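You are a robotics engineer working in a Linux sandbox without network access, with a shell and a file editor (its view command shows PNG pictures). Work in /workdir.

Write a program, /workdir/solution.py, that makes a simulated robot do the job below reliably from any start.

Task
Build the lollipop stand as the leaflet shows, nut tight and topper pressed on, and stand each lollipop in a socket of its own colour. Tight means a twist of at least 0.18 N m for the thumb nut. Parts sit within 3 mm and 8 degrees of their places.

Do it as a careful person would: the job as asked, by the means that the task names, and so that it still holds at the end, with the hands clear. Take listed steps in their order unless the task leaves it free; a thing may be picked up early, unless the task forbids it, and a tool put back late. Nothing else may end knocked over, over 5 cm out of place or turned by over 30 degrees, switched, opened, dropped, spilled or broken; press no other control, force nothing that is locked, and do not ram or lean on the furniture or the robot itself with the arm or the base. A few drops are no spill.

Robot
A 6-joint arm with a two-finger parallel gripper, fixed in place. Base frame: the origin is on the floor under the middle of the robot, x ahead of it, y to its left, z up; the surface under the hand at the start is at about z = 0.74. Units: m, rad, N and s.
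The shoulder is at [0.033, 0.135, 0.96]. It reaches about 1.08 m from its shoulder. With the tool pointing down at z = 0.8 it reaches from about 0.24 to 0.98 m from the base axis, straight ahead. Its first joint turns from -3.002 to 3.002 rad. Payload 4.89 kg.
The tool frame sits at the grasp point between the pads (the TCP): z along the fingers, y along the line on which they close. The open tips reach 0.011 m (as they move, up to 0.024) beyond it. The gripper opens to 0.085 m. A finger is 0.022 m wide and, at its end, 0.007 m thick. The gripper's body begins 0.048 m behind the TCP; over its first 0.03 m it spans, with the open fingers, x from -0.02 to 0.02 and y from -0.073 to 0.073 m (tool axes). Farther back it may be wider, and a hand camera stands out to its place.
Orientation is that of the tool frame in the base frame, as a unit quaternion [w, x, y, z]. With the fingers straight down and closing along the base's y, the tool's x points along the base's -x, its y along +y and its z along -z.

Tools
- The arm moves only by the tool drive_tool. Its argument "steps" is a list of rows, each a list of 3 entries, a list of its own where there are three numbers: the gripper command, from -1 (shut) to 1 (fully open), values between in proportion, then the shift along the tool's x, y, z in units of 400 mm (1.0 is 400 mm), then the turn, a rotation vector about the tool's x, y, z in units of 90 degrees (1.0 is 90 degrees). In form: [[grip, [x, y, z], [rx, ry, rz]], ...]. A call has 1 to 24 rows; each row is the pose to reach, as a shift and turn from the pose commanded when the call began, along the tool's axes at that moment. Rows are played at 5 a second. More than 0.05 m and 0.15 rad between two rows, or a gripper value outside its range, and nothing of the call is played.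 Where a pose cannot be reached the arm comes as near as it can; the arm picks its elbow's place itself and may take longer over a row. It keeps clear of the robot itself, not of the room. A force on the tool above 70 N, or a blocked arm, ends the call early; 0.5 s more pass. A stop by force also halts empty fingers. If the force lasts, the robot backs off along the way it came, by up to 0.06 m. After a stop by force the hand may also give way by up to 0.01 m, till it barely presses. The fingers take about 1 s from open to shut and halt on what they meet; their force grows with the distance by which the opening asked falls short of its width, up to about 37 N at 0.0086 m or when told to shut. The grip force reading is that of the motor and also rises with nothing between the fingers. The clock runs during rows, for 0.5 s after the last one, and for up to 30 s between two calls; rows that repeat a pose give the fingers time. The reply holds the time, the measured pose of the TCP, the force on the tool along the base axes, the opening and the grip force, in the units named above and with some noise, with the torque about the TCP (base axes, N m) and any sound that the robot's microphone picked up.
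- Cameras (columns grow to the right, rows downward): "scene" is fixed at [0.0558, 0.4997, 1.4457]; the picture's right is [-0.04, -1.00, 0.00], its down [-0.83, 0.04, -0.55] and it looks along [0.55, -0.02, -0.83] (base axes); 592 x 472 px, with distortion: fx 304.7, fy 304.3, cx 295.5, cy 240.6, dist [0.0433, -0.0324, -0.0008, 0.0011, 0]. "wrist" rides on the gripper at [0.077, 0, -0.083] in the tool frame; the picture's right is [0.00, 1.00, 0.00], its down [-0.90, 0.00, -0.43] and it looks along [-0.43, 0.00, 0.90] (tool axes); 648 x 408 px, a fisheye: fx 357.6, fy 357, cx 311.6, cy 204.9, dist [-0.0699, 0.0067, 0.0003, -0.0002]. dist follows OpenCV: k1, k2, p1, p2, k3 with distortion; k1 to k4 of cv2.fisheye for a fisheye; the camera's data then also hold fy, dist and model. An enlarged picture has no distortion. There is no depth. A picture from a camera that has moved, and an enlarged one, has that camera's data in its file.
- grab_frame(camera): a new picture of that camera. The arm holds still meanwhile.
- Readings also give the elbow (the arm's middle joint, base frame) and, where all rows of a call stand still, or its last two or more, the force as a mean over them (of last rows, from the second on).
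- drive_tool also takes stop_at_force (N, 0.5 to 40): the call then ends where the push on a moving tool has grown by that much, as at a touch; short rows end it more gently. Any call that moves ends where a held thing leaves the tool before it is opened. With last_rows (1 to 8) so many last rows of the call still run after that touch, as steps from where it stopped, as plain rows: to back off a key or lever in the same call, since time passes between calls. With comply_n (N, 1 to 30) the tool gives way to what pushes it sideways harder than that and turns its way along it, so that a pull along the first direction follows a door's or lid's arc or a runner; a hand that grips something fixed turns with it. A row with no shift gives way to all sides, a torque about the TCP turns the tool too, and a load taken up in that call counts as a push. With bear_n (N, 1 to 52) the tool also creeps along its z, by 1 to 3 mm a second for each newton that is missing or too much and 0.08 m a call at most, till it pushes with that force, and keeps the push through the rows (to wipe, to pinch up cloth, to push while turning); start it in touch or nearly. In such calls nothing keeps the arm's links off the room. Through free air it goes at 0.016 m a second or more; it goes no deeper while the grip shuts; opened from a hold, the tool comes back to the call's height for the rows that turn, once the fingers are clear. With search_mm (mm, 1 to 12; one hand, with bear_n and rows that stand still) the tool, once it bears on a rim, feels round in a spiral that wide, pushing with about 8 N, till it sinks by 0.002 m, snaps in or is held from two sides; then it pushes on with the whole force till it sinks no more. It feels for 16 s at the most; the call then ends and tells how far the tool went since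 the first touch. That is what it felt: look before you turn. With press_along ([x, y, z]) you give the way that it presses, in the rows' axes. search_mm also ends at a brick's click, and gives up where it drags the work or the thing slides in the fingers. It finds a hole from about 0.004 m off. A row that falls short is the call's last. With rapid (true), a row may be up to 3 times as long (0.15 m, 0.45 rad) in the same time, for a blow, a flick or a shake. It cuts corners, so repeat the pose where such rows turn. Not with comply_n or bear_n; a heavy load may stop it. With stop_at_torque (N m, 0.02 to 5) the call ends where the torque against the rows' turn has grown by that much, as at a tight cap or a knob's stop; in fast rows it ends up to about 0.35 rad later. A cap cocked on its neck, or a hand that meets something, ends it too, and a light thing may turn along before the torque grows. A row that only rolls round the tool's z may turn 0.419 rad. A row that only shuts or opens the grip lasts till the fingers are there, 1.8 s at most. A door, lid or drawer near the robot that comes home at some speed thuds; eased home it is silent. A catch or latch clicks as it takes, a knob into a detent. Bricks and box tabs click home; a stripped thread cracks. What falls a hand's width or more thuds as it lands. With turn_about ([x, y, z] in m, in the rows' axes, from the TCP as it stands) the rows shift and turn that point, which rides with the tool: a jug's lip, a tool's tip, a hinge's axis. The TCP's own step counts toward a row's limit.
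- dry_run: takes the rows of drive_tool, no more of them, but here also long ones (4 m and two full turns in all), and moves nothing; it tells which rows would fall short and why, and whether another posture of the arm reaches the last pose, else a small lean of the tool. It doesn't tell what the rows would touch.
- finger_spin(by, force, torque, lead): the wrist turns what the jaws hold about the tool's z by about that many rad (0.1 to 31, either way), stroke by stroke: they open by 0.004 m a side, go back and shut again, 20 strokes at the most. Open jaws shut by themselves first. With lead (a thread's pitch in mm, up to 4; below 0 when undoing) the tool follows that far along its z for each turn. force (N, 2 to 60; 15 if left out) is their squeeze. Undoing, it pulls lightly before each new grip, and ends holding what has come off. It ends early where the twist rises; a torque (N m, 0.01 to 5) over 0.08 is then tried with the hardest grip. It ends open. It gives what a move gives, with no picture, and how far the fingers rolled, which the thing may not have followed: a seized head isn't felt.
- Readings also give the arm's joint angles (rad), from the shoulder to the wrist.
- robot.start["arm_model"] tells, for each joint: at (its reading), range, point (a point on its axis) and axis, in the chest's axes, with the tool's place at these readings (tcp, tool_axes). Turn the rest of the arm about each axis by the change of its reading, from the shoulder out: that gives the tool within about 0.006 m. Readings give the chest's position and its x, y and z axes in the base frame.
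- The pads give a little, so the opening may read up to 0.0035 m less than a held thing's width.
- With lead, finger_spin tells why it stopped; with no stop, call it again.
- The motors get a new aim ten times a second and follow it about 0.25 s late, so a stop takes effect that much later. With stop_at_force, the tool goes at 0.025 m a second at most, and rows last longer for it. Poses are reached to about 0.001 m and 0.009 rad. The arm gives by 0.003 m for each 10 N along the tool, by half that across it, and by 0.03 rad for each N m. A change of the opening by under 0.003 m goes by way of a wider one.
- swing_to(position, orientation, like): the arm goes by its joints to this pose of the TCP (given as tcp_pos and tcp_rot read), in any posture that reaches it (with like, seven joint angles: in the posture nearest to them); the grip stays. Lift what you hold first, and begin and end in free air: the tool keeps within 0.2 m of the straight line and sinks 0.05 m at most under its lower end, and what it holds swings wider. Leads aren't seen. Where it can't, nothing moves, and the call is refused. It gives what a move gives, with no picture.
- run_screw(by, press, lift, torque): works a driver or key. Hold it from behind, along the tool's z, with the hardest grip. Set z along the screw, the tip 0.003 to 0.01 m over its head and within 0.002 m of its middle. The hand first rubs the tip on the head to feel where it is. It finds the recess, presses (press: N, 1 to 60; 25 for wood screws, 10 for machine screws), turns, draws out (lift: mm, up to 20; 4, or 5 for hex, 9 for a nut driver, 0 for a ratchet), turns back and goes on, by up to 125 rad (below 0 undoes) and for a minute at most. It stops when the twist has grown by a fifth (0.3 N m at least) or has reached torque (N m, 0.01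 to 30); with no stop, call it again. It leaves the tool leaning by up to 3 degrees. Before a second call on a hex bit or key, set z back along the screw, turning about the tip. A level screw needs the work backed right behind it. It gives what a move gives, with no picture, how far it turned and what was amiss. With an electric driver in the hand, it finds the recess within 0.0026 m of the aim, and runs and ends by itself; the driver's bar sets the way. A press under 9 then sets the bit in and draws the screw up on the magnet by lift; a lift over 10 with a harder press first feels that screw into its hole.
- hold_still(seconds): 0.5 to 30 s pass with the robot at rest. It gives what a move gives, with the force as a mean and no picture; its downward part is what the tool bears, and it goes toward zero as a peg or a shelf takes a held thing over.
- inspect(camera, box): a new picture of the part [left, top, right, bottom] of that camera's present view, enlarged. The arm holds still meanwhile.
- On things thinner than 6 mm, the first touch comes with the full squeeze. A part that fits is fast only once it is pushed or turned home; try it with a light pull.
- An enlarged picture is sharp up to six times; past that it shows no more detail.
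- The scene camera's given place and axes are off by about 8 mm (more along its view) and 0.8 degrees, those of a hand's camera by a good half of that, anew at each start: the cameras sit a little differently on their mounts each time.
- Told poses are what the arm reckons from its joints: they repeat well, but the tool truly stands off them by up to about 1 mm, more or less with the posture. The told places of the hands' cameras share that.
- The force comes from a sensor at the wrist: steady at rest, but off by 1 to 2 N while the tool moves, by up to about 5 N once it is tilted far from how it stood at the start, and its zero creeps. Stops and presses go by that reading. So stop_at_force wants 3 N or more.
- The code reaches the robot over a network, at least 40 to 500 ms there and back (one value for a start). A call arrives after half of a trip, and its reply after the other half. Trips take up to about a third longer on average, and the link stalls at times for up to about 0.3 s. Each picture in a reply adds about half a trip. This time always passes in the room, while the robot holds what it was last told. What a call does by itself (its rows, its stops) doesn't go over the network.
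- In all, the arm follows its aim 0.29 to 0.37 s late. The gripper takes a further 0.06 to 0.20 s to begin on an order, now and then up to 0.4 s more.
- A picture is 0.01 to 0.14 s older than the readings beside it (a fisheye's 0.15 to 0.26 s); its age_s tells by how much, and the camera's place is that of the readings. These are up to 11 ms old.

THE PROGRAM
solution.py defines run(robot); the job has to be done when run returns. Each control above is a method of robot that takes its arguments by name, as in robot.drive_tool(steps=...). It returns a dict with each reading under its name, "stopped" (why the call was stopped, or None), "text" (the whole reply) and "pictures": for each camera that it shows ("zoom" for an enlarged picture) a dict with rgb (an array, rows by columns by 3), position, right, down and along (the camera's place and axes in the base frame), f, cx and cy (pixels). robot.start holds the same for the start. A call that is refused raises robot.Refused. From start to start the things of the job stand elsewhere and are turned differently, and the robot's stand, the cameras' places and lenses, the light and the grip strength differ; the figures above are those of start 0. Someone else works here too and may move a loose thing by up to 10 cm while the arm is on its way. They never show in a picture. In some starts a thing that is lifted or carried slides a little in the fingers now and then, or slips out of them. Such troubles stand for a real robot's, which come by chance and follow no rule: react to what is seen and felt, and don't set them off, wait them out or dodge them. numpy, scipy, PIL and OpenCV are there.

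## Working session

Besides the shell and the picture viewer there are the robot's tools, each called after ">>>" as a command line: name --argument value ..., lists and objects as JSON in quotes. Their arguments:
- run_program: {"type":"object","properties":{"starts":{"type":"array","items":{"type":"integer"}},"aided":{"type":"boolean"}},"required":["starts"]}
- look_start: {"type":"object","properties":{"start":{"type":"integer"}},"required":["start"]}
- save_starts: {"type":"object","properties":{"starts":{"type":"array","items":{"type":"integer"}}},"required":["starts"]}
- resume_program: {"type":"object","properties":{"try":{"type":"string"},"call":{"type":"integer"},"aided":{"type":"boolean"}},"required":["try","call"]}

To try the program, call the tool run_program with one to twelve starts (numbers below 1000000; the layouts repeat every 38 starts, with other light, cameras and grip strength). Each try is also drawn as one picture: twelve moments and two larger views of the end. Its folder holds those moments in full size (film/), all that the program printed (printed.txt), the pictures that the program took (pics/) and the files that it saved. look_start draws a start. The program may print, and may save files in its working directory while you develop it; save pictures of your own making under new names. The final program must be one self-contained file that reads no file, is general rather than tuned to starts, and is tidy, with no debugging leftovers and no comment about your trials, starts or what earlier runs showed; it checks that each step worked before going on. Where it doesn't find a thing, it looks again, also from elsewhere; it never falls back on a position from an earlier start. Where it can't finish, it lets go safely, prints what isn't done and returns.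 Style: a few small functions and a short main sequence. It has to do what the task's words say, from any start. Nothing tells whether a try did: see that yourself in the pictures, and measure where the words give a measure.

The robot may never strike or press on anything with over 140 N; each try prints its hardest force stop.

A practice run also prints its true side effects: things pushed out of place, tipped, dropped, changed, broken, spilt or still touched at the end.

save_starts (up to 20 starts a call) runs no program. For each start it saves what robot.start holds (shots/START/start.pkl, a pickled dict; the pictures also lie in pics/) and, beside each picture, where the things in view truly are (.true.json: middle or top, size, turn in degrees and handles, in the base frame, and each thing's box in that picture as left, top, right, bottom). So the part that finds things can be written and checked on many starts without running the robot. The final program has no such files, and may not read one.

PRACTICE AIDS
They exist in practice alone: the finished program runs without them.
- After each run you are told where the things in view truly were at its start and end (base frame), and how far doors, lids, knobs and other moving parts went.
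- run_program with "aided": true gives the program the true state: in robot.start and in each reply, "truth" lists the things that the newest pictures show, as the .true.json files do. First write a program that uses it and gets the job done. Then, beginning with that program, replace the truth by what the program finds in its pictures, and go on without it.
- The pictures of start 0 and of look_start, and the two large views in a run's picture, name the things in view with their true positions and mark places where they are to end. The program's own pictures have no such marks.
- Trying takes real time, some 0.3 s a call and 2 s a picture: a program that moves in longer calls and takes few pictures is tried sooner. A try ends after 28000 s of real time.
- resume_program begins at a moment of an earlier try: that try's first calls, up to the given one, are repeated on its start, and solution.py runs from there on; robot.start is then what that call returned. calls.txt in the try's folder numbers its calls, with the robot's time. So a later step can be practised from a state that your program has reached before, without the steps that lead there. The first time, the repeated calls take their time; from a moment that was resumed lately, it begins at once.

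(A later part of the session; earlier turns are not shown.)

```bash
cd /workdir; cat dev/src/00_head.py dev/src/10_models.py dev/src/20_vision.py
```

```text
"""Build the lollipop stand as the leaflet shows and stand the lollipops in their sockets.

Parts are found with the wrist camera: colours give a first guess and a model of each part is
then fitted to the edges in the pictures. Poses are 4 x 4 matrices in the base frame; a part's
own z runs along its axis, from the end that goes down in the finished stand.
"""
from collections import namedtuple
from copy import copy
from dataclasses import dataclass, replace
from functools import lru_cache, reduce
from itertools import product

import cv2
import numpy as np
from numpy.linalg import inv
from scipy.ndimage import maximum_filter1d
from scipy.optimize import least_squares
from scipy.spatial.transform import Rotation

cv2.setNumThreads(1)


class Trouble(Exception):
    """A step did not work."""
    tries = 1  # how many tries it uses up


class DeadEnd(Trouble):
    """A step did not work, and trying again is not likely to help."""
    tries = 4


# ---------------------------------------------------------------- geometry

UP = np.array([0.0, 0.0, 1.0])
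TABLE = 0.74


def unit(v):
    v = np.asarray(v, float)
    return v / np.maximum(np.linalg.norm(v, axis=-1, keepdims=True), 1e-12)


def heading(angle):
    angle = np.asarray(angle, float)
    return np.stack([np.cos(angle), np.sin(angle), 0 * angle], -1)


def bearing(v):
    return np.arctan2(v[..., 1], v[..., 0])


def angle_between(a, b):
    return np.arccos(np.clip((unit(a) * unit(b)).sum(-1), -1, 1))


def turn(rotvec):
    return Rotation.from_rotvec(rotvec).as_matrix()


def rotvec_of(matrix):
    return Rotation.from_matrix(matrix).as_rotvec()


def swing(a, b):
    """The least rotation that takes direction a to direction b."""
    return turn(unit(np.cross(a, b)) * angle_between(a, b)[..., None])


def frame(place, axes=np.eye(3)):
    place, axes = np.asarray(place, float), np.asarray(axes, float)
    pose = np.zeros(np.broadcast_shapes(place.shape[:-1], axes.shape[:-2]) + (4, 4))
    pose[..., :3, :3], pose[..., :3, 3], pose[..., 3, 3] = axes, place, 1
    return pose


def place_of(pose):
    return pose[..., :3, 3]


def axis_of(pose):
    return pose[..., :3, 2]


def shifted(pose, by):
    return frame(place_of(pose) + by, pose[..., :3, :3])


def apply(pose, points):
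    return np.asarray(points) @ np.swapaxes(pose[..., :3, :3], -1, -2) + pose[..., None, :3, 3]


def along(pose, height):
    """The point at this height on a pose's own z axis."""
    return place_of(pose) + height * axis_of(pose)


def spun(pose, angles):
    """The pose turned about its own axis by each of these angles."""
    return pose @ frame(np.zeros(3), turn(np.multiply.outer(angles, UP)))


def tilt_of(pose):
    return angle_between(axis_of(pose), UP)


def twist(six):
    return frame(six[:3], turn(six[3:]))


def close_to(a, b, distance=0.02):
    """Whether poses are within this distance and 0.3 rad of each other."""
    alike = (a[..., :3, :3] * b[..., :3, :3]).sum((-1, -2)) > 1 + 2 * np.cos(0.3)
    return alike & (np.linalg.norm(place_of(a) - place_of(b), axis=-1) < distance)


def apart(a, b):
    """The level distance between points."""
    return np.linalg.norm((np.asarray(a) - b)[..., :2], axis=-1)



# ---------------------------------------------------------------- the parts

Piece = namedtuple("Piece", "colour points")  # convex; one without a colour only hides and obstructs


def lathe(colour, *rings, at=(0, 0), sides=40):
    """A round piece from pairs of radius and height. Pieces are given in mm."""
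    circle = heading(np.arange(sides) * 2 * np.pi / sides)
    return Piece(colour, np.concatenate([r * circle + [at[0], at[1], h] for r, h in rings]) / 1000)


def ball(colour, radius, height):
    return lathe(colour, *[(radius * np.sin(a), height - radius * np.cos(a)) for a in np.linspace(0.1, 3.04, 17)])


def block(colour, xs, ys, zs):
    return Piece(colour, np.array(list(product(xs, ys, zs))) / 1000)


@dataclass(eq=False)
class Kind:
    name: str
    shape: list
    colour: str = None  # it is first spotted as a round patch of this colour ...
    radius: float = 0  # ... and this radius, ...
    middle: float = 0  # ... at this height on its axis
    width: float = 0  # between the pads, ...
    grip: float = 0  # ... at this height on its axis
    rests: list = ()  # the tilt of its axis and the height of its middle, for each way in which it may lie
    keyed: bool = False  # its turn about its axis matters, up to half a turn
    sockets: tuple = ()  # colour and mouth of each
    count: int = 1

    @property
    def length(self):
        return max(piece.points[:, 2].max() for piece in self.shape)

    @property
    def is_lollipop(self):
        return self.colour in LOLLIPOPS

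    @property
    def has_ball(self):
        return self.is_lollipop or self is TOPPER

    @property
    def reversible(self):
        return self in (SHORT_SLEEVE, LONG_SLEEVE, COLLAR)


@dataclass(eq=False)
class Thing:
    kind: Kind
    pose: np.ndarray
    score: float = 1.0

    @property
    def middle(self):
        return along(self.pose, self.kind.middle)

    @property
    def reversed(self):
        return Thing(self.kind, self.pose @ frame(self.kind.length * UP, turn([np.pi, 0, 0])))

    @property
    def pieces(self):
        return [Piece(piece.colour, apply(self.pose, piece.points)) for piece in self.kind.shape]


def solids_of(things):
    return [piece.points for thing in things for piece in thing.pieces]


def tier(name, radius, ring, first, colours):
    spots = ring * heading(np.radians(first) + np.arange(2 * len(colours)) * np.pi / len(colours))
    shape = [lathe("white", (radius, 0), (radius, 5), sides=96), lathe(None, (16, 5), (16, 30)),
             block("hole", (-7.5, 7.5), (-4.5, 4.5), (30,))]
    shape += [lathe(colour, (7.2, 5), (7.2, 25), at=spot) for colour, spot in zip(2 * colours, spots)]
    return Kind(name, shape, "white", radius / 1000, 0.005, 0.032, 0.021, [(0, 0.005)], keyed=True,
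                sockets=tuple(zip(2 * colours, spots / 1000 + 0.025 * UP)))


def sleeve(name, length, grip):
    shape = [lathe("pink", (13.5, 0), (13.5, length)), lathe("hole", (8.5, length))]
    return Kind(name, shape, "pink", 0.0135, length / 2000, 0.027, grip,
                [(0, length / 2000), (np.pi / 2, 0.0135)])


def lollipop(colour):
    shape = [ball(colour, 12.85, 81), lathe(colour, (13.2, 78.7), (13.2, 83.3)), lathe(colour, (4.7, 58), (2.6, 64)),
             lathe(colour, (2.6, 64), (2.6, 69)), lathe("grey", (1.3, 0), (2, 0.7), (2, 58))]
    return Kind(colour + " lollipop", shape, colour, 0.013, 0.081, 0.027, 0.081, [(1.434, 0.0132)], count=2)


def rack():
    spots = 62 * np.array([(x, y, 0) for y in (-1, 0, 1) for x in (-1.5, -0.5, 0.5, 1.5) if y < 1 or abs(x) < 1])
    shape = [block("wood", (-109, 109), (-79.5, 79.5), (0, 8)), block(None, (-14, 14), (-104, 104), (0, 6))]
    shape += [lathe("white", (6.3, 8), (6.3, 29.5), at=spot) for spot in spots]
    return Kind("rack", shape, sockets=tuple(("white", spot / 1000 + 0.0295 * UP) for spot in spots))


STICK = 0.004
DISC = lathe("pink", (70, 2), (70, 8.5), (69.55, 9.55), (68.5, 10), sides=96)
POST_END = [block("metal", (-7, 7), (-4, 4), (158.5,)), lathe("metal", (3, 160), (3, 193), (2, 194))]
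FOOT = Kind("foot", [DISC, block(None, (-7, 7), (-4, 4), (10, 160)), POST_END[1]], "pink", 0.07, 0.01, keyed=True)
SHORT_SLEEVE = sleeve("short sleeve", 22, 0.013)
LONG_SLEEVE = sleeve("long sleeve", 60, 0.036)
LARGE_TIER = tier("large tier", 88, 76, 0, ["red", "yellow", "green"])
SMALL_TIER = tier("small tier", 55, 44, 45, ["purple", "orange"])
COLLAR = Kind("collar", [lathe("metal", (14, 8)), lathe(None, (13, 0), (13, 6)), lathe("hole", (3.5, 8))],
              "grey", 0.014, 0.004, 0.028, 0.006, [(0, 0.004), (np.pi / 2, 0.014)])
NUT = Kind("thumb nut", [lathe("dark", (14.75, 4.5), (14.75, 14)), lathe(None, (7, 0), (7, 4.5)),
                         lathe("hole", (3.27, 14)), lathe("hole", (3.27, 0))],
           "black", 0.015, 0.009, 0.0295, 0.009, [(0, 0.009), (np.pi / 2, 0.015), (np.pi, 0.005)])
TOPPER = Kind("topper", [ball("pink", 24, 52), lathe("white", (25.2, 48.5), (25.2, 55.5)),
                         lathe("pink", (8, 0), (8, 30)), lathe("hole", (3.2, 0))],
              "pink", 0.024, 0.052, 0.048, 0.052, [(0, 0.052), (1.24, 0.024), (np.pi, 0.0195)])
LOLLIPOPS = {colour: lollipop(colour) for colour in ("green", "yellow", "red", "orange", "purple")}
BY_THE_STICK = {kind: [replace(kind, width=STICK, grip=grip) for grip in (0.044, 0.025)] for kind in LOLLIPOPS.values()}
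RACK = rack()
TRAY = Kind("tray", [block("wood", (-137, 137), (-25.5, 25.5), (0, 8)), block(None, (-160, 160), (-14, 14), (0, 6)),
                     block(None, (-118, 118), (-9, 9), (0, 15))])
LEAFLET = Kind("leaflet", [Piece("white", np.array([
    (x, 0.097 + side * 0.097 * (1 - rise), 0.266 * rise) for x in (-0.218, 0.218) for side in (-1, 1)
    for rise in (step / 6, (step + 1) / 6)])) for step in range(6)])
WALL = Kind("wall", [block(None, (-2000, 2000), (190, 2000), (0, 1500))])

# The leaflet's order, with the height above the table at which each part comes to rest on the post.
STACK = {SHORT_SLEEVE: 0.018, LARGE_TIER: 0.04, LONG_SLEEVE: 0.07, SMALL_TIER: 0.13, COLLAR: 0.16, NUT: 0.174,
         TOPPER: 0.185}
LOOSE = list(STACK) + list(LOLLIPOPS.values())
POST_TOP, STUD_TOP, NUT_TIGHT, SOCKET_DEPTH = 0.16, 0.194, 0.1675, 0.02


# ---------------------------------------------------------------- the arm and the hand

SHOULDER = np.array([0.06, 0.0, 0.96])
UPPER_ARM, FOREARM, WRIST_SIDE, WRIST_LINK, HAND = 0.425, 0.392, 0.134, 0.100, 0.2418
FULL_GAP, PAD_HALF = 0.085, 0.011
EYE = np.array([0.077, 0, -0.083])  # the camera in the tool's frame

Posture = namedtuple("Posture", "reach room roll links")


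def wrist_axes(place, z):
    """The wrist's centre from the shoulder, the arm's outward direction, and that of the last link."""
    wrist = place - HAND * z - SHOULDER
    pan = bearing(wrist) - np.arcsin(WRIST_SIDE / np.maximum(apart(wrist, 0), WRIST_SIDE))
    return wrist, heading(pan), unit(np.cross(z, heading(pan + np.pi / 2)))


def posture(tool):
    """For a tool pose: how far the arm stretches, how much nearer the tool could come before the elbow
    folds up or meets the robot's body, the last joint's angle, and points along the links."""
    wrist, out, link = wrist_axes(place_of(tool), axis_of(tool))
    bend, side = wrist - WRIST_LINK * link, np.cross(UP, out)
    end = bend - WRIST_SIDE * side
    reach = np.linalg.norm(end, axis=-1, keepdims=True)
    share = np.clip((reach ** 2 + UPPER_ARM ** 2 - FOREARM ** 2) / (2 * reach * UPPER_ARM), -1, 1)
    elbow = UPPER_ARM * (share * unit(end) + np.sqrt(1 - share ** 2) * np.cross(unit(end), side))
    links = [wrist + 0.05 * axis_of(tool), wrist, bend, *np.linspace(end, elbow, 6), elbow + WRIST_SIDE * side]
    roll = np.arctan2((tool[..., :3, 1] * link).sum(-1), -(tool[..., :3, 0] * link).sum(-1))
    lean = np.arctan2((elbow * out).sum(-1), elbow[..., 2])
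    least_lean = np.interp(bearing(out), [0.2, 0.55, 1.2, 2], [-0.7, -0.25, -0.23, 0])
    room = np.min([UPPER_ARM * (lean - least_lean), reach[..., 0] - 0.17, (end * out).sum(-1) - 0.06], 0)
    return Posture(reach[..., 0], room, roll, np.stack(links, -2) + SHOULDER)


def tool_pose(place, z, roll):
    """The tool pose with this direction of the fingers and this angle of the last joint."""
    link = wrist_axes(place, z)[2]
    x = -np.cos(roll)[..., None] * link - np.sin(roll)[..., None] * np.cross(z, link)
    return frame(place, np.stack([x, np.cross(z, x), np.broadcast_to(z, x.shape)], -1))


def tip_reach(gap):
    """How far the fingertips stand out beyond the TCP."""
    return np.sqrt(0.0574 ** 2 - (gap / 2 - 0.0057) ** 2) - 0.033


def loft(*ends):
    """The corners of a solid between two rectangles, each as (x from, x to, y from, y to, z) in mm."""
    return np.array([[[(x, y, end[4]) for y in end[2:4]] for x in end[:2]] for end in ends]) / 1000


def finger_solids(gap):
    y, z = 500 * gap, 1000 * tip_reach(gap)
    cuts = [(-11, 11, y, y + 7.5, z), (-11, 11, y, y + 13, z - 9), (-11, 11, y, y + 14, z - 30),
            (-11, 11, y, y + 20, z - 38)]
    finger = [loft(a, b) for a, b in zip(cuts, cuts[1:])]
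    finger.append(loft((-19.5, 19.5, y + 1, y + 30, z - 39), (-19.5, 19.5, 6, 74, -70)))
    return finger + [solid * [1, -1, 1] for solid in finger]


BODY_SOLIDS = [loft((-20, 20, -70, 70, -62), (-20, 20, -70, 70, -95)),
               loft((-32, 32, -38, 38, -68), (-42, 42, -42, 42, -150)),
               loft((-57, -35, -24, 24, -88), (-57, -35, -24, 24, -135))]
CAMERA_SOLIDS = [loft((63, 103, -17, 17, -76), (63, 103, -17, 17, -118)),
                 loft((35, 70, -9, 9, -88), (35, 70, -9, 9, -112))]
# ---------------------------------------------------------------- pictures and model fitting

TABLE_RGB = np.array([75.0, 98.0, 122.0], np.float32)
HUES = {  # hue and its tolerance (degrees), least saturation
    "table": (-123, 30, 0.055), "wood": (58, 9, 0.11), "pink": (3, 12, 0.11), "red": (25, 10, 0.22),
    "orange": (43, 8, 0.2), "yellow": (79, 12, 0.15), "green": (155, 35, 0.1), "purple": (-58, 24, 0.1)}


def white_balance(pictures):
    """Gains that give the table's blue its usual colour."""
    rgb = np.float32([cv2.blur(picture["rgb"], (3, 3))[::4, ::4] for picture in pictures]).reshape(-1, 3)
    blueness = (rgb[:, 2] - rgb[:, 0]) / (rgb.sum(1) + 1)
    return TABLE_RGB / np.median(rgb[(blueness > min(0.06, np.percentile(blueness, 90))) & (rgb.sum(1) > 100)], 0)


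class View:
    """A picture with its camera's pose, corrected by `fix`; `blind` marks what is hidden."""

    def __init__(self, picture, balance, fix=np.eye(4)):
        self.rgb = picture["rgb"].astype(np.float32) * balance
        axes = np.column_stack([picture[name] for name in ("right", "down", "along")])
        self.camera, self.f = frame(picture["position"], turn(rotvec_of(axes))) @ fix, picture["f"]
        self.middle = np.array([picture["cx"], picture["cy"]])
        self.blind = np.zeros(self.rgb.shape[:2], np.uint8)
        smooth = cv2.GaussianBlur(self.rgb, (0, 0), 0.8)
        light = smooth.mean(2)
        r, g, b = np.moveaxis(smooth / (3 * light[..., None] + 6), 2, 0)
        saturation, hue = cv2.cartToPolar(r - g, (r + g) / 2 - b, angleInDegrees=True)
        masks = {name: (abs((hue - mean + 180) % 360 - 180) < spread) & (saturation > least)
                 for name, (mean, spread, least) in HUES.items()}
        table = masks["table"]
        self.level = np.median(light[table]) if table.mean() > 0.03 else 0.5 * np.percentile(light, 90)
        plain = (saturation < 0.1) & ~table
        masks["white"] = plain & (light > 0.9 * self.level)
        masks["grey"] = plain & (light > 0.55 * self.level)
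        masks["dark"] = light < 0.62 * self.level
        masks["black"] = plain & masks["dark"]
        masks["metal"] = ~table & ~masks["pink"]
        self.masks = {name: mask.astype(np.float32) for name, mask in masks.items()}

    def behind(self, solids):
        """The same view with what these convex solids cover left out."""
        view = copy(self)
        view.blind = self.blind.copy()
        for points in solids:
            pixels = self.project(points.reshape(-1, 3)).clip(-9000, 9000)
            cv2.fillConvexPoly(view.blind, cv2.convexHull(pixels.round().astype(np.int32)), 1)
        return view

    def moved(self, fix):
        view = copy(self)
        view.camera = self.camera @ fix
        return view

    def depth(self, points):
        return (points - place_of(self.camera)) @ axis_of(self.camera)

    def project(self, points):
        local = (points - place_of(self.camera)) @ self.camera[:3, :3]
        return self.f * local[..., :2] / np.maximum(local[..., 2:], 0.01) + self.middle

    def lift(self, pixels, height):
        """The points at this height that the pixels show."""
        flat = (np.asarray(pixels) - self.middle) / self.f
        rays = np.concatenate([flat, np.ones_like(flat[..., :1])], -1) @ self.camera[:3, :3].T
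        eye = place_of(self.camera)
        return eye + rays * (height - eye[2]) / np.minimum(rays[..., 2:], -0.05)

    def scale(self, point):
        """Pixels for a metre at this point."""
        return self.f / max(self.depth(point), 0.01)

    def shows(self, points):
        return sample(1 - self.blind, self.project(points)) > 0.99


def sample(image, pixels):
    """The image's values at these pixels; zero outside it."""
    flat = np.asarray(pixels, np.float32).reshape(-1, 2)
    grid = np.pad(flat, ((0, -len(flat) % 256 or 256), (0, 0))).reshape(-1, 256, 2)
    values = cv2.remap(np.asarray(image, np.float32), grid, None, cv2.INTER_LINEAR)
    return values.reshape(-1, *image.shape[2:])[:len(flat)].reshape(np.shape(pixels)[:-1] + image.shape[2:])


def silhouette(view, pose, piece):
    """The corners of a convex piece's outline: in the piece's frame, and in the picture."""
    pixels = view.project(apply(pose, piece.points))
    corners = cv2.convexHull(pixels.astype(np.float32), returnPoints=False).ravel()
    return piece.points[corners], pixels[corners]


def sides(polygon):
    """Outward normals and lengths of a convex polygon's sides."""
    steps = np.roll(polygon, -1, 0) - polygon
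    return unit(steps[:, ::-1] * [1, -1]), np.linalg.norm(steps, axis=1)


def outline(view, pose, shape):
    """For each coloured piece: visible points of its outline, with their normals in the picture."""
    hulls = [silhouette(view, pose, piece) for piece in shape]
    covers = []
    for corners, polygon in hulls:
        nearness = 1 / np.maximum(view.depth(apply(pose, corners)), 0.01)
        plane = np.linalg.lstsq(np.c_[polygon, np.ones(len(polygon))], nearness, rcond=None)[0]
        normals = sides(polygon)[0]
        covers.append((normals, (normals * polygon).sum(1), plane, polygon.min(0) - 2, polygon.max(0) + 2))
    for piece, (corners, polygon), own in zip(shape, hulls, covers):
        if piece.colour is None or len(polygon) < 3:
            continue
        normals, lengths = sides(polygon)
        ends = np.cumsum(lengths)
        count = int(np.clip(ends[-1] / 4, 12, 120))
        marks = (np.arange(count) + 0.5) * ends[-1] / count
        side = np.searchsorted(ends, marks)
        share = ((ends[side] - marks) / lengths[side])[:, None]
        points = share * corners[side] + (1 - share) * corners[(side + 1) % len(corners)]
        world = apply(pose, points)
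        pixels, depth = view.project(world), view.depth(world)
        seen = sample(1 - view.blind, pixels + 3 * normals[side]) * sample(1 - view.blind, pixels) > 0.99
        for other, (walls, limits, plane, low, high) in zip(shape, covers):
            if other is not piece and (low < own[4]).all() and (high > own[3]).all():
                outside = (pixels @ walls.T - limits).max(1)
                behind = (pixels @ plane[:2] + plane[2]) * (depth - 0.0005) > 1
                seen &= outside > 0.05 if other.colour == piece.colour else (outside > 1.5) | ~behind
        if seen.any():
            yield piece.colour, points[seen], pixels[seen], normals[side][seen]


def find_edges(view, colour, pixels, normals, reach):
    """How far along each normal the colour ends, and whether a clear edge lies there."""
    offsets = np.arange(-reach - 4, reach + 4.1, 0.5)
    lines = pixels[:, None] + offsets[:, None] * normals[:, None]
    rgb = sample(view.rgb, lines)
    change = np.zeros(lines.shape[:2])
    change[:, 2:-2] = np.linalg.norm(rgb[:, 4:] - rgb[:, :-4], axis=2) / view.level
    if colour == "hole":
        light = np.log(rgb.mean(2) + 8)
        gate = np.clip(3 * (np.roll(light, -4, 1) - np.roll(light, 4, 1)), 0, 1)
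    else:
        too_dark = (rgb.mean(2) < 0.35 * view.level) & (colour in LOLLIPOPS)
        share = cv2.blur(np.maximum(sample(view.masks[colour], lines), too_dark), (5, 1))
        gate = np.roll(share, 5, 1) * (1 - 0.6 * np.roll(share, -5, 1))
    score = np.sqrt(change) * (gate + 0.03) * (1 - 0.4 * (offsets / (reach + 4)) ** 2)
    rows = np.arange(len(pixels))[:, None]
    best = score[:, 8:-8].argmax(1)[:, None] + 8
    near = best + np.arange(-3, 4)
    around = near[rows, change[rows, near].argmax(1)[:, None]] + np.arange(-3, 4)
    weights = np.maximum(change[rows, around] - 0.6 * change[rows, around].max(1, keepdims=True), 0) + 1e-9
    clear = (gate[rows, best] > 0.3) & (change[rows, best] > 0.1)
    return (weights * offsets[around]).sum(1) / weights.sum(1), clear[:, 0]


Edges = namedtuple("Edges", "view points normals marks clear")


def match_edges(view, pose, shape, reach):
    """Pair the model's outline with the picture's edges, up to `reach` metres from it."""
    pixels_off = int(np.clip(reach * view.scale(place_of(pose)), 2, 45))
    parts = [(np.zeros((0, 3)), np.zeros((0, 2)), np.zeros(0), np.zeros(0, bool))]
    for colour, points, pixels, normals in outline(view, pose, shape):
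        offsets, clear = find_edges(view, colour, pixels, normals, pixels_off)
        parts.append((points, normals, (pixels * normals).sum(1) + offsets, clear))
    return Edges(view, *map(np.concatenate, zip(*parts)))


def misses(edges, pose):
    return (edges.view.project(apply(pose, edges.points)) * edges.normals).sum(1) - edges.marks


def fit(shape, pose, views, play, reach, pivot=None):
    """Fit a shape to the pictures. `play` is the expected error of the pose: three shifts and three turns
    along its own axes or those of a pivot. Returns the pose with the share of outline that matched."""
    start = pose if pivot is None else pivot
    back, state, play = inv(start) @ pose, np.zeros(6), np.asarray(play, float)
    for stage in np.geomspace(reach, 0.001, 4):
        matches = [match_edges(view, pose, shape, stage) for view in views]
        clear = np.concatenate([edges.clear for edges in matches])
        soft = np.concatenate([np.full(len(edges.clear), max(0.6, 0.3 * stage * edges.view.scale(place_of(pose))))
                               for edges in matches])

        def errors(six):
            moved = start @ twist(six * play) @ back
            return np.concatenate([misses(edges, moved) for edges in matches])

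        for _ in range(5):
            error = errors(state)
            slope = np.stack([(errors(state + 1e-3 * step) - error) / 1e-3 for step in np.eye(6)], 1)
            weight = 0.3 * clear / (1 + (error / soft) ** 2) ** (1 if stage == reach else 2)
            state -= np.linalg.solve(slope.T @ (slope * weight[:, None]) + np.eye(6), slope.T @ (weight * error) + state)
        pose = start @ twist(state * play) @ back
    return pose, float((clear & (abs(errors(state)) < 2 * soft)).sum() / max(len(clear), 25))
```

```bash
cd /workdir; cat dev/src/30_detect.py
```

```text
# ---------------------------------------------------------------- finding things in pictures

FLAT = (0.01, 0.01, 0.0003, 0.001, 0.001, 0.2)
RESTING = (0.006, 0.006, 0.001, 0.01, 0.01, 0.15)
LEANING = (0.006, 0.006, 0.005, 0.25, 0.25, 0.15)
LYING = (0.003, 0.006, 0.006, 0.15, 0.06, 1e-6)


def ground_grid(views, height, step):
    """Points at this height, all over what the views show."""
    rims = []
    for view in views:
        corners = view.lift(np.array(list(product(*[(0, size) for size in view.blind.shape[::-1]]))), height)
        rims.append(np.clip(corners, place_of(view.camera) - 240 * step, place_of(view.camera) + 240 * step))
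    low, high = np.min(rims, (0, 1)), np.max(rims, (0, 1))
    x, y = np.meshgrid(np.arange(low[0], high[0] + step, step), np.arange(low[1], high[1] + step, step))
    return np.stack([x, y, np.full_like(x, height)], -1)


def colour_at(view, colour, points):
    return sample(view.masks[colour] * (1 - view.blind), view.project(points))


def round_patches(view, kind, height):
    """The most likely middles of round patches of a kind's colour and size."""
    grid = ground_grid([view], height, kind.radius / 5)
    rings = np.hypot(*np.mgrid[-8:9, -8:9])
    inner, outer = rings < 4.6, (rings > 5.9) & (rings < 8.1)
    kernel = inner / inner.sum() - 0.8 * outer / outer.sum()
    score = cv2.GaussianBlur(cv2.filter2D(colour_at(view, kind.colour, grid), -1, kernel), (3, 3), 0.6)
    peaks = (score > 0.3) & (score == cv2.dilate(score, np.ones((9, 9))))
    return grid[peaks][np.argsort(-score[peaks])[:kind.count + 4]]


def colour_match(view, poses, shape):
    """For each pose: the share of points inside the pieces that show the piece's colour."""
    shares = []
    weights = np.clip(1.4 * (np.arange(24) * 0.618 % 1) - 0.2, 0, 1)[:, None]
    for piece in shape:
        if piece.colour in view.masks:
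            picked = (np.arange(24) * 0.382 % 1 * len(piece.points)).astype(int)
            inside = weights * piece.points[picked] + (1 - weights) * piece.points[::-1][picked]
            inside = 0.92 * inside + 0.08 * piece.points.mean(0)
            shares.append(colour_at(view, piece.colour, apply(poses, inside)).mean(-1))
    return np.mean(shares, 0)


def on_its_side(tilt):
    return np.sin(tilt) > 0.8


def resting_poses(kind, spot, tilt):
    """Poses of a part whose middle is at or near this spot; a lying part's x points down."""
    yaws = np.radians(np.arange(0, 360, 4) if on_its_side(tilt) else np.arange(0, 180, 5) if kind.keyed else [0])
    axes = turn(yaws[:, None] * UP) @ turn([0, tilt, 0])
    steps = np.arange(-6, 7) * (0.004 if kind is LONG_SLEEVE else 0)
    offsets = np.unique(list(product(steps, steps, [0])), axis=0)
    offsets = offsets[np.argsort(apart(offsets, 0))]
    return (frame(spot + offsets[:, None], axes) @ frame(-kind.middle * UP)).reshape(-1, 4, 4)


def refit(thing, views, reach):
    """The thing as these views show it, starting from where it was thought to be."""
    kind, tilt = thing.kind, tilt_of(thing.pose)
    if on_its_side(tilt):
        plays = [LYING]
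    elif kind.keyed:
        plays = [RESTING]
    else:
        plays = [LEANING] if np.sin(tilt) > 0.1 or kind is TOPPER else [RESTING, LEANING]
    best = Thing(kind, thing.pose, -1)
    for play in plays:
        if best.score < 0.85:
            pose, score = fit(kind.shape, thing.pose, views, play, reach, frame(thing.middle, thing.pose[:3, :3]))
            if score > best.score + 0.1:
                best = Thing(kind, pose, score)
    sunk = TABLE + min(kind.rests, key=lambda rest: abs(rest[0] - tilt))[1] - best.middle[2]
    ray = place_of(views[0].camera) - best.middle
    return Thing(kind, shifted(best.pose, max(sunk, 0) * ray / ray[2]), best.score)


def sightings(view, kind):
    """Each place where the view seems to show this kind of part."""
    for tilt, height in kind.rests:
        for spot in round_patches(view, kind, TABLE + height):
            poses = resting_poses(kind, spot, tilt)
            match = colour_match(view, poses, kind.shape)
            if match.max() > 0.5 and view.shows(spot):
                thing = refit(Thing(kind, poses[match.argmax()]), [view], 0.005 + kind.radius / 10)
                if thing.score > 0.5:
                    yield thing


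def overlap(a, b):
    """Whether two things would fill the same space."""
    cores = [thing.middle + np.linspace(-1, 1, 5)[:, None] * axis_of(thing.pose)
             * max(0, thing.kind.length - thing.kind.middle - thing.kind.radius) for thing in (a, b)]
    return np.linalg.norm(cores[0][:, None] - cores[1], axis=2).min() < max(a.kind.radius, b.kind.radius) + 0.006


def likeliest(things, counts):
    """The best of these sightings: one to a place, and no more of a kind than its count."""
    kept = []
    for thing in sorted(things, key=lambda thing: -thing.score):
        if not any(overlap(thing, other) for other in kept) \
                and sum(other.kind is thing.kind for other in kept) < counts[thing.kind]:
            kept.append(thing)
    return kept


def find_rectangle(views, colour, size, yaws, grid, allowed=1):
    """The pose of the rectangle on this grid that is best filled with a colour and ringed by the table."""
    step = grid[0, 1, 0] - grid[0, 0, 0]
    inside, table = (np.max([colour_at(view, name, grid) for view in views], 0) for name in (colour, "table"))
    half = int(np.hypot(*size) / 2 / step) + 5
    cells = step * np.stack(np.meshgrid(*2 * [np.arange(-half, half + 1)], [0]), -1)[:, :, 0]
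    found = []
    for yaw in yaws:
        beyond = (abs(cells @ turn(yaw * UP))[..., :2] - np.divide(size, 2)).max(-1)
        inner, outer = beyond < 0, (beyond > 0) & (beyond < 3 * step)
        score = allowed * (cv2.filter2D(inside, -1, inner / inner.sum()) + cv2.filter2D(table, -1, outer / outer.sum()))
        found.append((score.max(), yaw, grid.reshape(-1, 3)[score.argmax()]))
    score, yaw, spot = max(found, key=lambda entry: entry[0])
    if score < 1:
        raise Trouble("the rack, the tray or the leaflet is not in sight")
    return frame(spot * [1, 1, 0] + TABLE * UP, turn(yaw * UP))


def best_fit(shape, poses, views, play, reach):
    return max((fit(shape, pose, views, play, reach) for pose in poses), key=lambda entry: entry[1])


def find_fixtures(views):
    """The rack, the tray, the leaflet that stands behind the rack, and the wall behind that."""
    grid, yaws = ground_grid(views, TABLE + 0.008, 0.006), np.radians(np.arange(0, 180, 3))
    board = find_rectangle(views, "wood", (0.218, 0.159), yaws, grid)
    rack = Thing(RACK, *best_fit(RACK.shape, spun(board, [0, np.pi]), views, FLAT, 0.008))
    views = [view.behind(solids_of([rack])) for view in views]
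    board = find_rectangle(views, "wood", (0.274, 0.051), yaws, grid)
    tray = Thing(TRAY, *fit(TRAY.shape, board, views, FLAT, 0.008))
    front = rack.pose if place_of(rack.pose) @ rack.pose[:3, 1] > 0 else spun(rack.pose, np.pi)
    behind_rack = (abs(apply(inv(front), grid)[..., :2] - [0, 0.25]) < [0.4, 0.2]).all(-1)
    yaws = bearing(front[:3, 0]) + np.radians(np.arange(-20, 21, 2))
    edge = find_rectangle(views, "white", (0.436, 0.04), yaws, grid, behind_rack) @ frame([0, -0.02, 0])
    leaflet = Thing(LEAFLET, *fit(LEAFLET.shape, edge, views, FLAT, 0.03))
    return [rack, tray, leaflet, Thing(WALL, frame(place_of(leaflet.pose), front[:3, :3]))]


def bare_places(views):
    """Points with nothing but table around them, well away from its edges."""
    grid = ground_grid(views, TABLE, 0.01)
    table = np.max([colour_at(view, "table", grid) for view in views], 0)
    inland = cv2.erode(cv2.dilate(table, np.ones((19, 19))), np.ones((39, 39)), borderValue=0)
    return grid[::3, ::3][(cv2.erode(table, np.ones((7, 7))) * inland)[::3, ::3] > 0.5]


def find_foot(view):
    """The pose of the foot's disc, or None."""
    fits = [fit([DISC], frame(spot - FOOT.middle * UP), [view], (0.02, 0.02, 0.005, 1e-6, 1e-6, 1e-6), 0.015)
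            for spot in round_patches(view, FOOT, TABLE + FOOT.middle)]
    return next((pose for pose, score in fits if score > 0.5), None)


def find_fingertips(views, guess):
    """The pixel of the shut fingers' edge: their outline is the one thing that is never table."""
    solid = np.uint8(np.mean([view.masks["table"] for view in views], 0) < 0.1)
    labels = cv2.connectedComponents(cv2.morphologyEx(solid, cv2.MORPH_OPEN, np.ones((9, 9))))[1]
    fingers = labels == labels[int(guess[1]) + 60, int(guess[0])]
    top = np.argmax(fingers.sum(1) > 20)
    tips = np.array([np.flatnonzero(fingers[top + 10]).mean(), top])
    if np.linalg.norm(tips - guess) > 60:
        raise Trouble("the fingertips are not in sight")
    return tips


def calibrate(views, tips, tips_pixel):
    """The error of the camera's given pose, and the foot's pose, from views of the foot. `tips` holds
    the place of the fingertips for each view."""
    discs = [find_foot(view) for view in views]
    if any(disc is None for disc in discs):
        raise Trouble("the foot is not in sight")
    matches = [match_edges(view, disc, [DISC], 0.002) for view, disc in zip(views, discs)]
    play = np.array([0.005] * 3 + [0.01] * 3 + [0.02, 0.02, 0.001])
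    middle = np.mean([place_of(disc) for disc in discs], 0) * [1, 1, 0] + TABLE * UP

    def errors(state):
        fix, foot = twist((state * play)[:6]), frame(middle + (state * play)[6:])
        rims = [misses(edges._replace(view=edges.view.moved(fix)), foot)[edges.clear] for edges in matches]
        seen = np.mean([view.moved(fix).project(point) for view, point in zip(views, tips)], 0)
        return np.concatenate([*rims, np.tile(seen - tips_pixel, 30), state])

    state = least_squares(errors, np.zeros(9), loss="soft_l1", f_scale=0.7).x
    if np.percentile(abs(errors(state)), 85) > 1.2:
        raise Trouble("the pictures of the foot disagree")
    return twist((state * play)[:6]), frame(middle + (state * play)[6:])


def find_post(disc, views):
    """The foot, turned as its flat post is."""
    yaws = np.radians(np.arange(0, 180, 15))
    return Thing(FOOT, *best_fit(POST_END, spun(disc, yaws), views, (0.0005, 0.0005, 0.0005, 1e-6, 1e-6, 0.2), 0.003))


def stick_end(view, pose, expected):
    """The pixel at which a lollipop's stick ends: its grey and both of its edges run up to there.
    Where it hardly stands out from what is behind it, the end nearest to the expected one wins."""
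    spine = along(pose, np.arange(0.05, -0.035, -0.0004)[:, None])
    pixels, scale = view.project(spine), view.f / view.depth(spine)
    across = unit(pixels[-1] - pixels[0])[::-1] * [1, -1] * scale[:, None]
    lines = pixels + np.multiply.outer([0, 0.0013, -0.0013, 0.0027, -0.0027, 0.0041, -0.0041], across)
    core, inner, outer, beyond = np.split(cv2.blur(sample(view.rgb, lines), (3, 1)), [1, 3, 5])

    def contrast(step):
        return np.minimum(np.linalg.norm(step, axis=-1) / (0.25 * view.level), 1)

    tint = core[0] / (core[0].sum(1, keepdims=True) + 6)
    foreign = np.linalg.norm(tint - np.median(tint[:40], 0), axis=1) > 0.05
    edged = np.minimum(contrast(outer - inner), contrast(2 * outer - inner - beyond)).mean(0)
    ended = contrast(np.roll(core[0], 2, 0) - np.roll(core[0], -2, 0))
    strayed = np.minimum(np.linalg.norm(pixels - view.project(expected), axis=1) / scale / 0.004, 1)
    return pixels[(np.cumsum(np.where(foreign, -2, edged - 0.45)) + 3 * ended - 4 * strayed).argmax()]


def fit_held(thing, tool, view):
    """A held part as the view shows it; it may have slid, or turned between the pads."""
    kind, ball = thing.kind, thing.kind.has_ball

    def pivot(pose):
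        x = unit(np.cross(tool[:3, 1], axis_of(pose)))
        return frame(along(pose, kind.grip), np.column_stack([x, np.cross(axis_of(pose), x), axis_of(pose)]))

    def swung(pose, angles):
        return pivot(pose) @ frame(np.zeros(3), turn(np.outer(angles, [0, 1, 0]))) @ inv(pivot(pose)) @ pose

    snug = (0.002, 0.0007, 0.002, 0.06 if ball else 0.01, 0.1 if ball else 0.02, 0.05 if kind.keyed else 1e-6)
    loose = (0.006, 0.001, 0.006, 0.2 if ball else 0.02, 0.2, 0.1 if kind.keyed else 1e-6)
    best, score = fit(kind.shape, thing.pose, [view], snug, 0.006, pivot(thing.pose))
    for guess in swung(thing.pose, [0, 0.2, -0.2, 0.45, -0.45, 0.8, -0.8]):
        if score < 0.72:
            other = fit(kind.shape, guess, [view], loose, 0.012, pivot(guess))
            best, score = other if other[1] > score + 0.15 else (best, score)
    if kind.is_lollipop and axis_of(best) @ axis_of(tool) < -0.4:
        guesses = swung(best, np.linspace(-0.6, 0.6, 241))
        end = stick_end(view, best, place_of(thing.pose))
        off = np.linalg.norm(view.project(place_of(guesses)) - end, axis=1) / view.scale(place_of(best))
        guess = guesses[np.hypot(off / 0.0005, angle_between(axis_of(guesses), axis_of(thing.pose)) / 0.1).argmin()]
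        best, score = fit(kind.shape, guess, [view], snug, 0.0015, pivot(guess))
    return Thing(kind, best, score)
```

```bash
cd /workdir; cat dev/src/40_plan.py dev/src/50_arm.py
```

```text
# ---------------------------------------------------------------- keeping clear

BACK_OFF, MAX_REACH = 0.025, 0.808


class Relief:
    """How high things stand over each point of the table. Whatever is above it can come straight down."""

    CELL, CORNER, SIZE = 0.002, np.array([-0.8, -1.4]), 1400

    def __init__(self, solids, ground=TABLE):
        self.solids, self.ground, self.maps = sorted(solids, key=lambda points: points[:, 2].max()), ground, {}

    def widened(self, margin):
        if margin not in self.maps:
            heights = self.maps[margin] = np.full((self.SIZE, self.SIZE), self.ground, np.float32)
            for points in self.solids:
                rim = cv2.convexHull(np.int32(16 * (points[:, :2] - self.CORNER) / self.CELL))
                top = max(points[:, 2].max(), self.ground)
                cv2.fillConvexPoly(heights, rim, top, shift=4)
                cv2.polylines(heights, [rim], True, top, int(2 * margin / self.CELL), shift=4)
        return self.maps[margin]

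    def rise(self, points, margin):
        """How far each set of points has to rise to clear what stands within this margin of it."""
        cells = np.int32((points[..., :2] - self.CORNER) / self.CELL + 0.5).clip(0, self.SIZE - 1)
        return (self.widened(margin)[cells[..., 1], cells[..., 0]] - points[..., 2]).max(-1)


ALOFT = Relief([], TABLE + 0.265)  # over everything that belongs on the table


def skin(solids, spacing):
    """Points all over the faces of these lofts."""
    points = []
    for corners in solids:
        counts = [int(np.linalg.norm(np.diff(corners, axis=axis), axis=-1).max() / spacing) + 2 for axis in range(3)]
        grid = np.einsum("ai,bj,ck,ijkd->abcd", *[np.linspace([1, 0], [0, 1], count) for count in counts], corners)
        outside = np.ones(counts, bool)
        outside[1:-1, 1:-1, 1:-1] = False
        points.append(grid[outside])
    return np.concatenate(points)


@lru_cache(None)
def finger_points(width, gap):
    """Where the fingers pass between this opening and this grip."""
    return skin(finger_solids(gap) + finger_solids(width)[:2] + finger_solids(width)[4:6], 0.007)


def part_points(kind):
    rims = np.concatenate([piece.points[::3] for piece in kind.shape])
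    return np.concatenate([rims * scale for scale in (1, 0.75, 0.5, 0.25)])


BODY_POINTS = skin(BODY_SOLIDS + CAMERA_SOLIDS, 0.014)
BODY_POINTS = np.concatenate([BODY_POINTS, BODY_POINTS - BACK_OFF * UP])
HAND_POINTS = np.concatenate([BODY_POINTS, finger_points(0, FULL_GAP)])


def line(poses, step=0.04):
    """Rows along these poses, at most a step and 0.13 rad apart."""
    poses = np.asarray(poses)
    turns = rotvec_of(np.swapaxes(poses[:-1, :3, :3], 1, 2) @ poses[1:, :3, :3])
    shifts = np.diff(place_of(poses), axis=0)
    efforts = np.maximum(np.linalg.norm(shifts, axis=1) / step, np.linalg.norm(turns, axis=1) / 0.13) + 1e-9
    ends = np.cumsum(efforts)
    marks = np.linspace(0, ends[-1], int(ends[-1]) + 2)[1:]
    leg = np.searchsorted(ends, marks).clip(0, len(ends) - 1)
    share = (1 - (ends[leg] - marks) / efforts[leg])[:, None]
    return list(frame(place_of(poses[leg]) + share * shifts[leg], poses[leg, :3, :3] @ turn(share * turns[leg])))


def within_reach(tools):
    """These poses, drawn toward the shoulder where they are too far and away from it where too near."""
    for _ in range(5):
        arm = posture(tools)
        outward = np.maximum(-arm.room, 0) - np.maximum(arm.reach - MAX_REACH - 0.003, 0)
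        tools = shifted(tools, outward[..., None] * unit((place_of(tools) - SHOULDER) * [1, 1, 0]))
    return tools


def made_safe(tools, relief, points):
    """These poses, raised until the arm and these points of the tool are well clear."""
    rise = np.maximum(relief.rise(apply(tools, points), 0.016) + 0.02, relief.rise(posture(tools).links, 0.07) + 0.07)
    return shifted(tools, np.maximum(rise, 0)[..., None] * UP)


def crossing(start, end, relief, points):
    """Rows that take the tool straight up, over whatever is in the way, and straight down."""
    ends = np.array([start, end])
    rolls, offsets = posture(ends).roll, place_of(ends) - SHOULDER
    size = max(apart(*offsets) / 0.015, abs(rolls[1] - rolls[0]) / 0.1, angle_between(*axis_of(ends)) / 0.06)
    blend = np.linspace([1, 0], [0, 1], int(size) + 2)
    level = blend @ offsets * [1, 1, 0]
    level = unit(level) * np.maximum(apart(level, 0), blend @ np.minimum(apart(offsets, 0), 0.45))[:, None]
    tools = tool_pose(SHOULDER + level + blend @ offsets * UP, unit(blend @ axis_of(ends)), blend @ rolls)
    for _ in range(2):
        heights = maximum_filter1d(made_safe(tools, relief, points)[:, 2, 3], 5)
        tools[:, 2, 3] = np.minimum(np.maximum.accumulate(heights), np.maximum.accumulate(heights[::-1])[::-1])
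        tools = within_reach(tools)
    up, down = (within_reach(shifted(low, np.linspace(0, high[2, 3] - low[2, 3], 8)[1:, None] * UP))
                for low, high in ((start, tools[0]), (end, tools[-1])))
    return line([start, *up, tools[0]]) + line(tools) + line([tools[-1], *down[::-1], end])


# ---------------------------------------------------------------- choosing how to hold a part

LEANS, SPINS = np.radians(np.arange(-10, 131, 10)), np.radians(np.arange(0, 360, 10))
OPENINGS = ((0.018, 0.005, 0), (0.014, 0.002, 0.7), (0.007, 0.002, 2))  # beyond the part's width, margin, cost
HALT_COST = 6

Grip = namedtuple("Grip", "cost tool gap kind")


@dataclass(eq=False)
class Spot:
    """Where a part may be put: a pose on a host, or on the table without one."""
    seat: np.ndarray
    host: Thing = None
    depth: float = 0  # how far the part slides on to its seat
    onward: float = 0  # the cost of taking it on from there

    @property
    def pose(self):
        return self.host.pose @ self.seat if self.host else self.seat


@lru_cache(None)
def holds(kind):
    """Tool poses in a part's frame, for each lean from its axis and each spin about it, with what each
    lean costs. A ball's stem should be in the camera's sight; to be laid down it may also be gripped askew."""
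    axes = turn(np.outer(np.pi - LEANS, [0, 1, 0]))
    pad = 0.0013 + PAD_HALF * (abs(np.cos(LEANS)) + abs(np.sin(LEANS)))
    heights = np.where(LEANS < 1.6, np.maximum(kind.grip, pad), np.minimum(kind.grip, kind.length - pad))
    leaning = frame(np.outer(heights, UP) - (tip_reach(kind.width) - PAD_HALF) * axes[:, :, 2], axes)
    costs = np.where((kind.width == STICK) & (LEANS < 1.1), np.inf, 8 * kind.has_ball * np.maximum(0.4 - LEANS, 0))
    if kind.has_ball:
        skews = np.array([np.pi] if kind.width == STICK else [-0.55, 0.55, np.pi])
        askew = spun(leaning[LEANS > 1.1, None], skews).reshape(-1, 4, 4)
        leaning, costs = np.concatenate([leaning, askew]), np.concatenate([costs, np.full(len(askew), 2.0)])
    return spun(np.eye(4), SPINS) @ leaning[:, None], costs[:, None]


def judge(relief, kind, tools):
    """For each tool pose: its cost (endless where it won't do), the pose raised as far as the
    fingers need, and the opening to use there."""
    arm, tilt, skew = posture(tools), np.pi - tilt_of(tools), abs(tools[..., 2, 1])
    raised = posture(shifted(tools, 0.06 * UP))
    reach, room = np.maximum(arm.reach, raised.reach), np.minimum(arm.room, raised.room)
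    strain = ((tilt / 0.7) ** 2 + (skew / 0.2) ** 2 + 0.1 * abs(arm.roll) + (np.maximum(reach - 0.76, 0) / 0.04) ** 2
              + (np.maximum(0.06 - room, 0) / 0.04) ** 2)
    good = (tilt < 1.02) & (skew < 0.38) & (reach < MAX_REACH) & (room > 0) & (abs(arm.roll) < 3)
    good[good] = relief.rise(arm.links[good], 0.07) < -0.07
    good[good] = relief.rise(apply(tools[good], BODY_POINTS), 0.008) < -0.006
    most_rise = 0.0085 if kind.has_ball else min(0.006, 0.35 * kind.length)
    costs, rises = np.full((2, len(OPENINGS)) + good.shape, np.inf)
    for level, (extra, margin, cost) in enumerate(OPENINGS):
        fingers = apply(tools[good], finger_points(kind.width, kind.width + extra))
        rises[level][good] = rise = np.maximum(relief.rise(fingers, margin) + 0.0012, 0)
        costs[level][good] = np.where(rise < most_rise, strain[good] + cost + rise / 0.003, np.inf)
    best = costs.argmin(0)
    rise = np.minimum(np.take_along_axis(rises, best[None], 0)[0], 1)
    return Grip(costs.min(0), shifted(tools, rise[..., None] * UP), kind.width + np.array(OPENINGS)[best, 0], kind)


def effort(tools, present):
    """The cost of getting to these tool poses."""
    rolled = abs(posture(tools).roll - posture(present).roll)
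    tilted = angle_between(axis_of(tools), axis_of(present))
    return 0.3 * rolled + 0.6 * tilted + 2 * apart(place_of(tools), place_of(present)) + (rolled + tilted > 0.1)


def cheapest(grips, extra):
    total = grips.cost + extra
    best = np.unravel_index(total.argmin(), total.shape)
    return Grip(total[best], grips.tool[best], grips.gap[best], grips.kind)


def cost_of_spot(relief, kind, spot):
    """The cost of putting a part there, for each hold that it may come in."""
    cost = judge(relief, kind, spot.pose @ holds(kind)[0]).cost
    if kind.keyed and spot.host:
        return np.minimum(cost, np.roll(cost, len(SPINS) // 2, 1))
    return cost.min(1, keepdims=True) + 0 * SPINS


def pick_options(thing, obstacles):
    """Every grip on a thing where it is. A ring that lies on its side may be stood on either end."""
    kind, ends = thing.kind, [thing]
    if kind.keyed:
        obstacles = obstacles + [piece.points for piece in thing.pieces if piece.colour not in (None, "hole")]
    if kind.reversible and on_its_side(tilt_of(thing.pose)):
        ends.append(thing.reversed)
    grips = judge(Relief(obstacles), kind, np.array([end.pose for end in ends])[:, None, None] @ holds(kind)[0])
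    return grips._replace(cost=grips.cost + holds(kind)[1])


def plan_route(scene, thing, obstacles, goals, present):
    """The best grip on a thing, and the spots to take it to: the goals and, where it has to change
    its hold on the way, halts. Without goals, any halt will do."""
    kind, relief, picks = thing.kind, Relief(obstacles), pick_options(thing, obstacles)
    onward = reduce(np.minimum, [cost_of_spot(relief, kind, goal) for goal in goals], np.inf)
    direct = cheapest(picks, onward).cost <= picks.cost.min() + HALT_COST + 2
    later = relief if goals else Relief(obstacles + solids_of(scene.stand_before(kind)))
    halts = [] if direct else scene.halts(kind, later)
    costs = [cost_of_spot(later, kind, halt) for halt in halts]
    for _ in range(3):
        for halt, cost in zip(halts, costs):
            halt.onward = HALT_COST + (cost + holds(kind)[1] + (onward if goals else 0)).min()
            onward = np.minimum(onward, cost + halt.onward)
    failures = sum(close_to(picks.tool, tool) for tool in scene.failed_grips)
    return cheapest(picks, onward + effort(picks.tool, present) + 20 * failures), goals + halts


def plan_pick(scene, thing, goals, present):
    """The best route for a thing. A lollipop whose ball is hemmed in is first lifted out by its stick."""
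    obstacles = solids_of(scene.things(but=thing))
    plans = [plan_route(scene, thing, obstacles, goals, present)]
    for kind in BY_THE_STICK.get(thing.kind, []) if plans[0][0].cost > 30 else []:
        grip, halts = plan_route(scene, Thing(kind, thing.pose), obstacles, [], present)
        plans.append((grip._replace(cost=grip.cost + 20), halts))
    return min(plans, key=lambda plan: plan[0].cost)


def plan_put(scene, kind, hold, spots, present):
    """The best of these spots for a part that has this pose in the hand, and the grip that leaves it there."""
    relief, options = Relief(solids_of(scene.things())), [(Grip(np.inf, None, None, kind), None)]
    for spot in spots:
        tools = spun(spot.pose, np.array([0, np.pi]) if kind.keyed and spot.host else SPINS) @ inv(hold)
        options.append((cheapest(judge(relief, kind, tools), spot.onward + effort(tools, present)), spot))
    return min(options, key=lambda option: option[0].cost)


# ---------------------------------------------------------------- the robot

WIDE, NEAR = [106, 0, 518, 230], [150, 70, 474, 270]
SHUT_TIPS = np.array([0.011, 0, 0.0195])


class Arm:
    """The robot with its last readings, the pose last asked of it, and its camera's corrections."""

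    def __init__(self, robot):
        self.robot, self.sounds = robot, ""
        self.read(robot.start)
        self.aim, self.readings, self.gap = self.pose, 1, FULL_GAP
        self.fix, self.balance = np.eye(4), None
        self.held = None  # a thing with its pose in the tool's frame

    def read(self, reply):
        if "tcp_pos" in reply:
            self.pose = frame(reply["tcp_pos"], Rotation.from_quat(np.roll(reply["tcp_rot"], -1)).as_matrix())
            self.width, self.torque = reply["width"], reply["wrist_torque"][2]
            self.sounds += reply.get("text", "").partition("heard:")[2].partition("\n")[0]
        return reply

    def call(self, control, **arguments):
        try:
            return self.read(getattr(self.robot, control)(**arguments))
        except self.robot.Refused as refusal:
            raise Trouble(str(refusal)) from refusal

    def track(self, aim):
        """Rows count from the pose last asked, which is never told: average it from the readings."""
        error = inv(aim) @ self.pose
        six = np.concatenate([place_of(error), rotvec_of(error[:3, :3])])
        lost = np.linalg.norm(six[:3]) > 0.003 or np.linalg.norm(six[3:]) > 0.03
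        self.readings = 1 if lost else min(self.readings + 1, 5)
        self.aim = aim @ twist(six / self.readings)

    def drive(self, poses, **options):
        """Play rows. Returns why they were stopped, or None."""
        for first in range(0, len(poses), 20):
            chunk = np.array(poses[first:first + 20])
            rows = [[2 * float(self.gap) / FULL_GAP - 1, (place_of(row) / 0.4).tolist(),
                     (rotvec_of(row[:3, :3]) / (np.pi / 2)).tolist()] for row in inv(self.aim) @ chunk]
            stopped = self.call("drive_tool", steps=rows, **options)["stopped"]
            self.track(self.pose if stopped else chunk[-1])
            if stopped:
                self.readings = 0
                return stopped
        return None

    @property
    def lost_hold(self):
        return self.held is not None and self.width < self.held.kind.width / 2

    def move(self, rows):
        """Play rows that lead through free air."""
        stopped = self.drive(rows + rows[-1:])
        if self.lost_hold:
            name, self.held = self.held.kind.name, None
            raise Trouble(f"the {name} slipped out of the fingers")
        if stopped or np.linalg.norm(place_of(self.pose) - place_of(rows[-1])) > 0.01:
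            raise Trouble(stopped or "the arm fell short")

    def slide(self, *poses):
        """Go straight from pose to pose."""
        self.move([row for leg in zip((self.aim,) + poses, poses) for row in line(leg)])

    @property
    def points(self):
        """Points all over the hand and what it holds."""
        held = [apply(self.held.pose, part_points(self.held.kind))] if self.held else []
        return np.concatenate([HAND_POINTS] + held)

    def travel(self, goal, relief):
        self.move(crossing(self.aim, goal, relief, self.points))

    def set_gap(self, gap):
        self.gap = gap
        self.drive(2 * [self.aim])

    def snap(self, box=WIDE):
        return self.call("inspect", camera="wrist", box=box)["pictures"]["zoom"], self.pose, self.width

    def view(self, picture, tool, width):
        hand = [apply(tool, solid.reshape(-1, 3)) for solid in finger_solids(width) + BODY_SOLIDS]
        return View(picture, self.balance, self.fix).behind(hand)

    def look(self, box=WIDE):
        return self.view(*self.snap(box))


def lookout(target, height, roll=0.0, lean=0.0, angle=0.2):
    """A tool pose at this height from which the camera sees a point at this angle from the fingers'
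    direction. The fingers lean away from the robot by `lean`."""
    z = np.sin(lean) * heading(bearing(target - SHOULDER)) - np.cos(lean) * UP
    tool = tool_pose(target * [1, 1, 0] + height * UP, z, np.float64(roll))
    for _ in range(3):
        eye, ray = apply(tool, EYE)[0], tool[:3, :3] @ [-np.sin(angle), 0, np.cos(angle)]
        tool = tool_pose(place_of(tool) + target - (eye + ray * (target[2] - eye[2]) / ray[2]), z, np.float64(roll))
    return within_reach(tool)


def survey_poses(foot, turned=0.0):
    """Tool poses whose pictures cover the table round the foot."""
    middle = bearing(foot - SHOULDER) + 0.13 + turned
    far = min(apart(foot, SHOULDER) + 0.27, 0.83)
    rows = [(far, 1.24, 0.11, angle) for angle in (-0.6, -0.2, 0.2, 0.6)]
    rows += [(far / 2 + 0.1, 1.15, 0, angle) for angle in (0.6, 0, -0.6)]
    return [lookout(SHOULDER * [1, 1, 0] + radius * heading(middle + angle) + TABLE * UP, height, 3 * turned, lean)
            for radius, height, lean, angle in rows]


def foot_poses(foot):
    """Tool poses that show the foot from five sides."""
    return [lookout(foot, *way) for way in ((1.06, -2.2, 0.25, 0.2), (1.06, -1.1, 0, 0), (1.06, 0, -0.2, 0.25),
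                                            (1.14, 1.1, 0, 0.3), (1.06, 2.2, 0.1, -0.05))]
```

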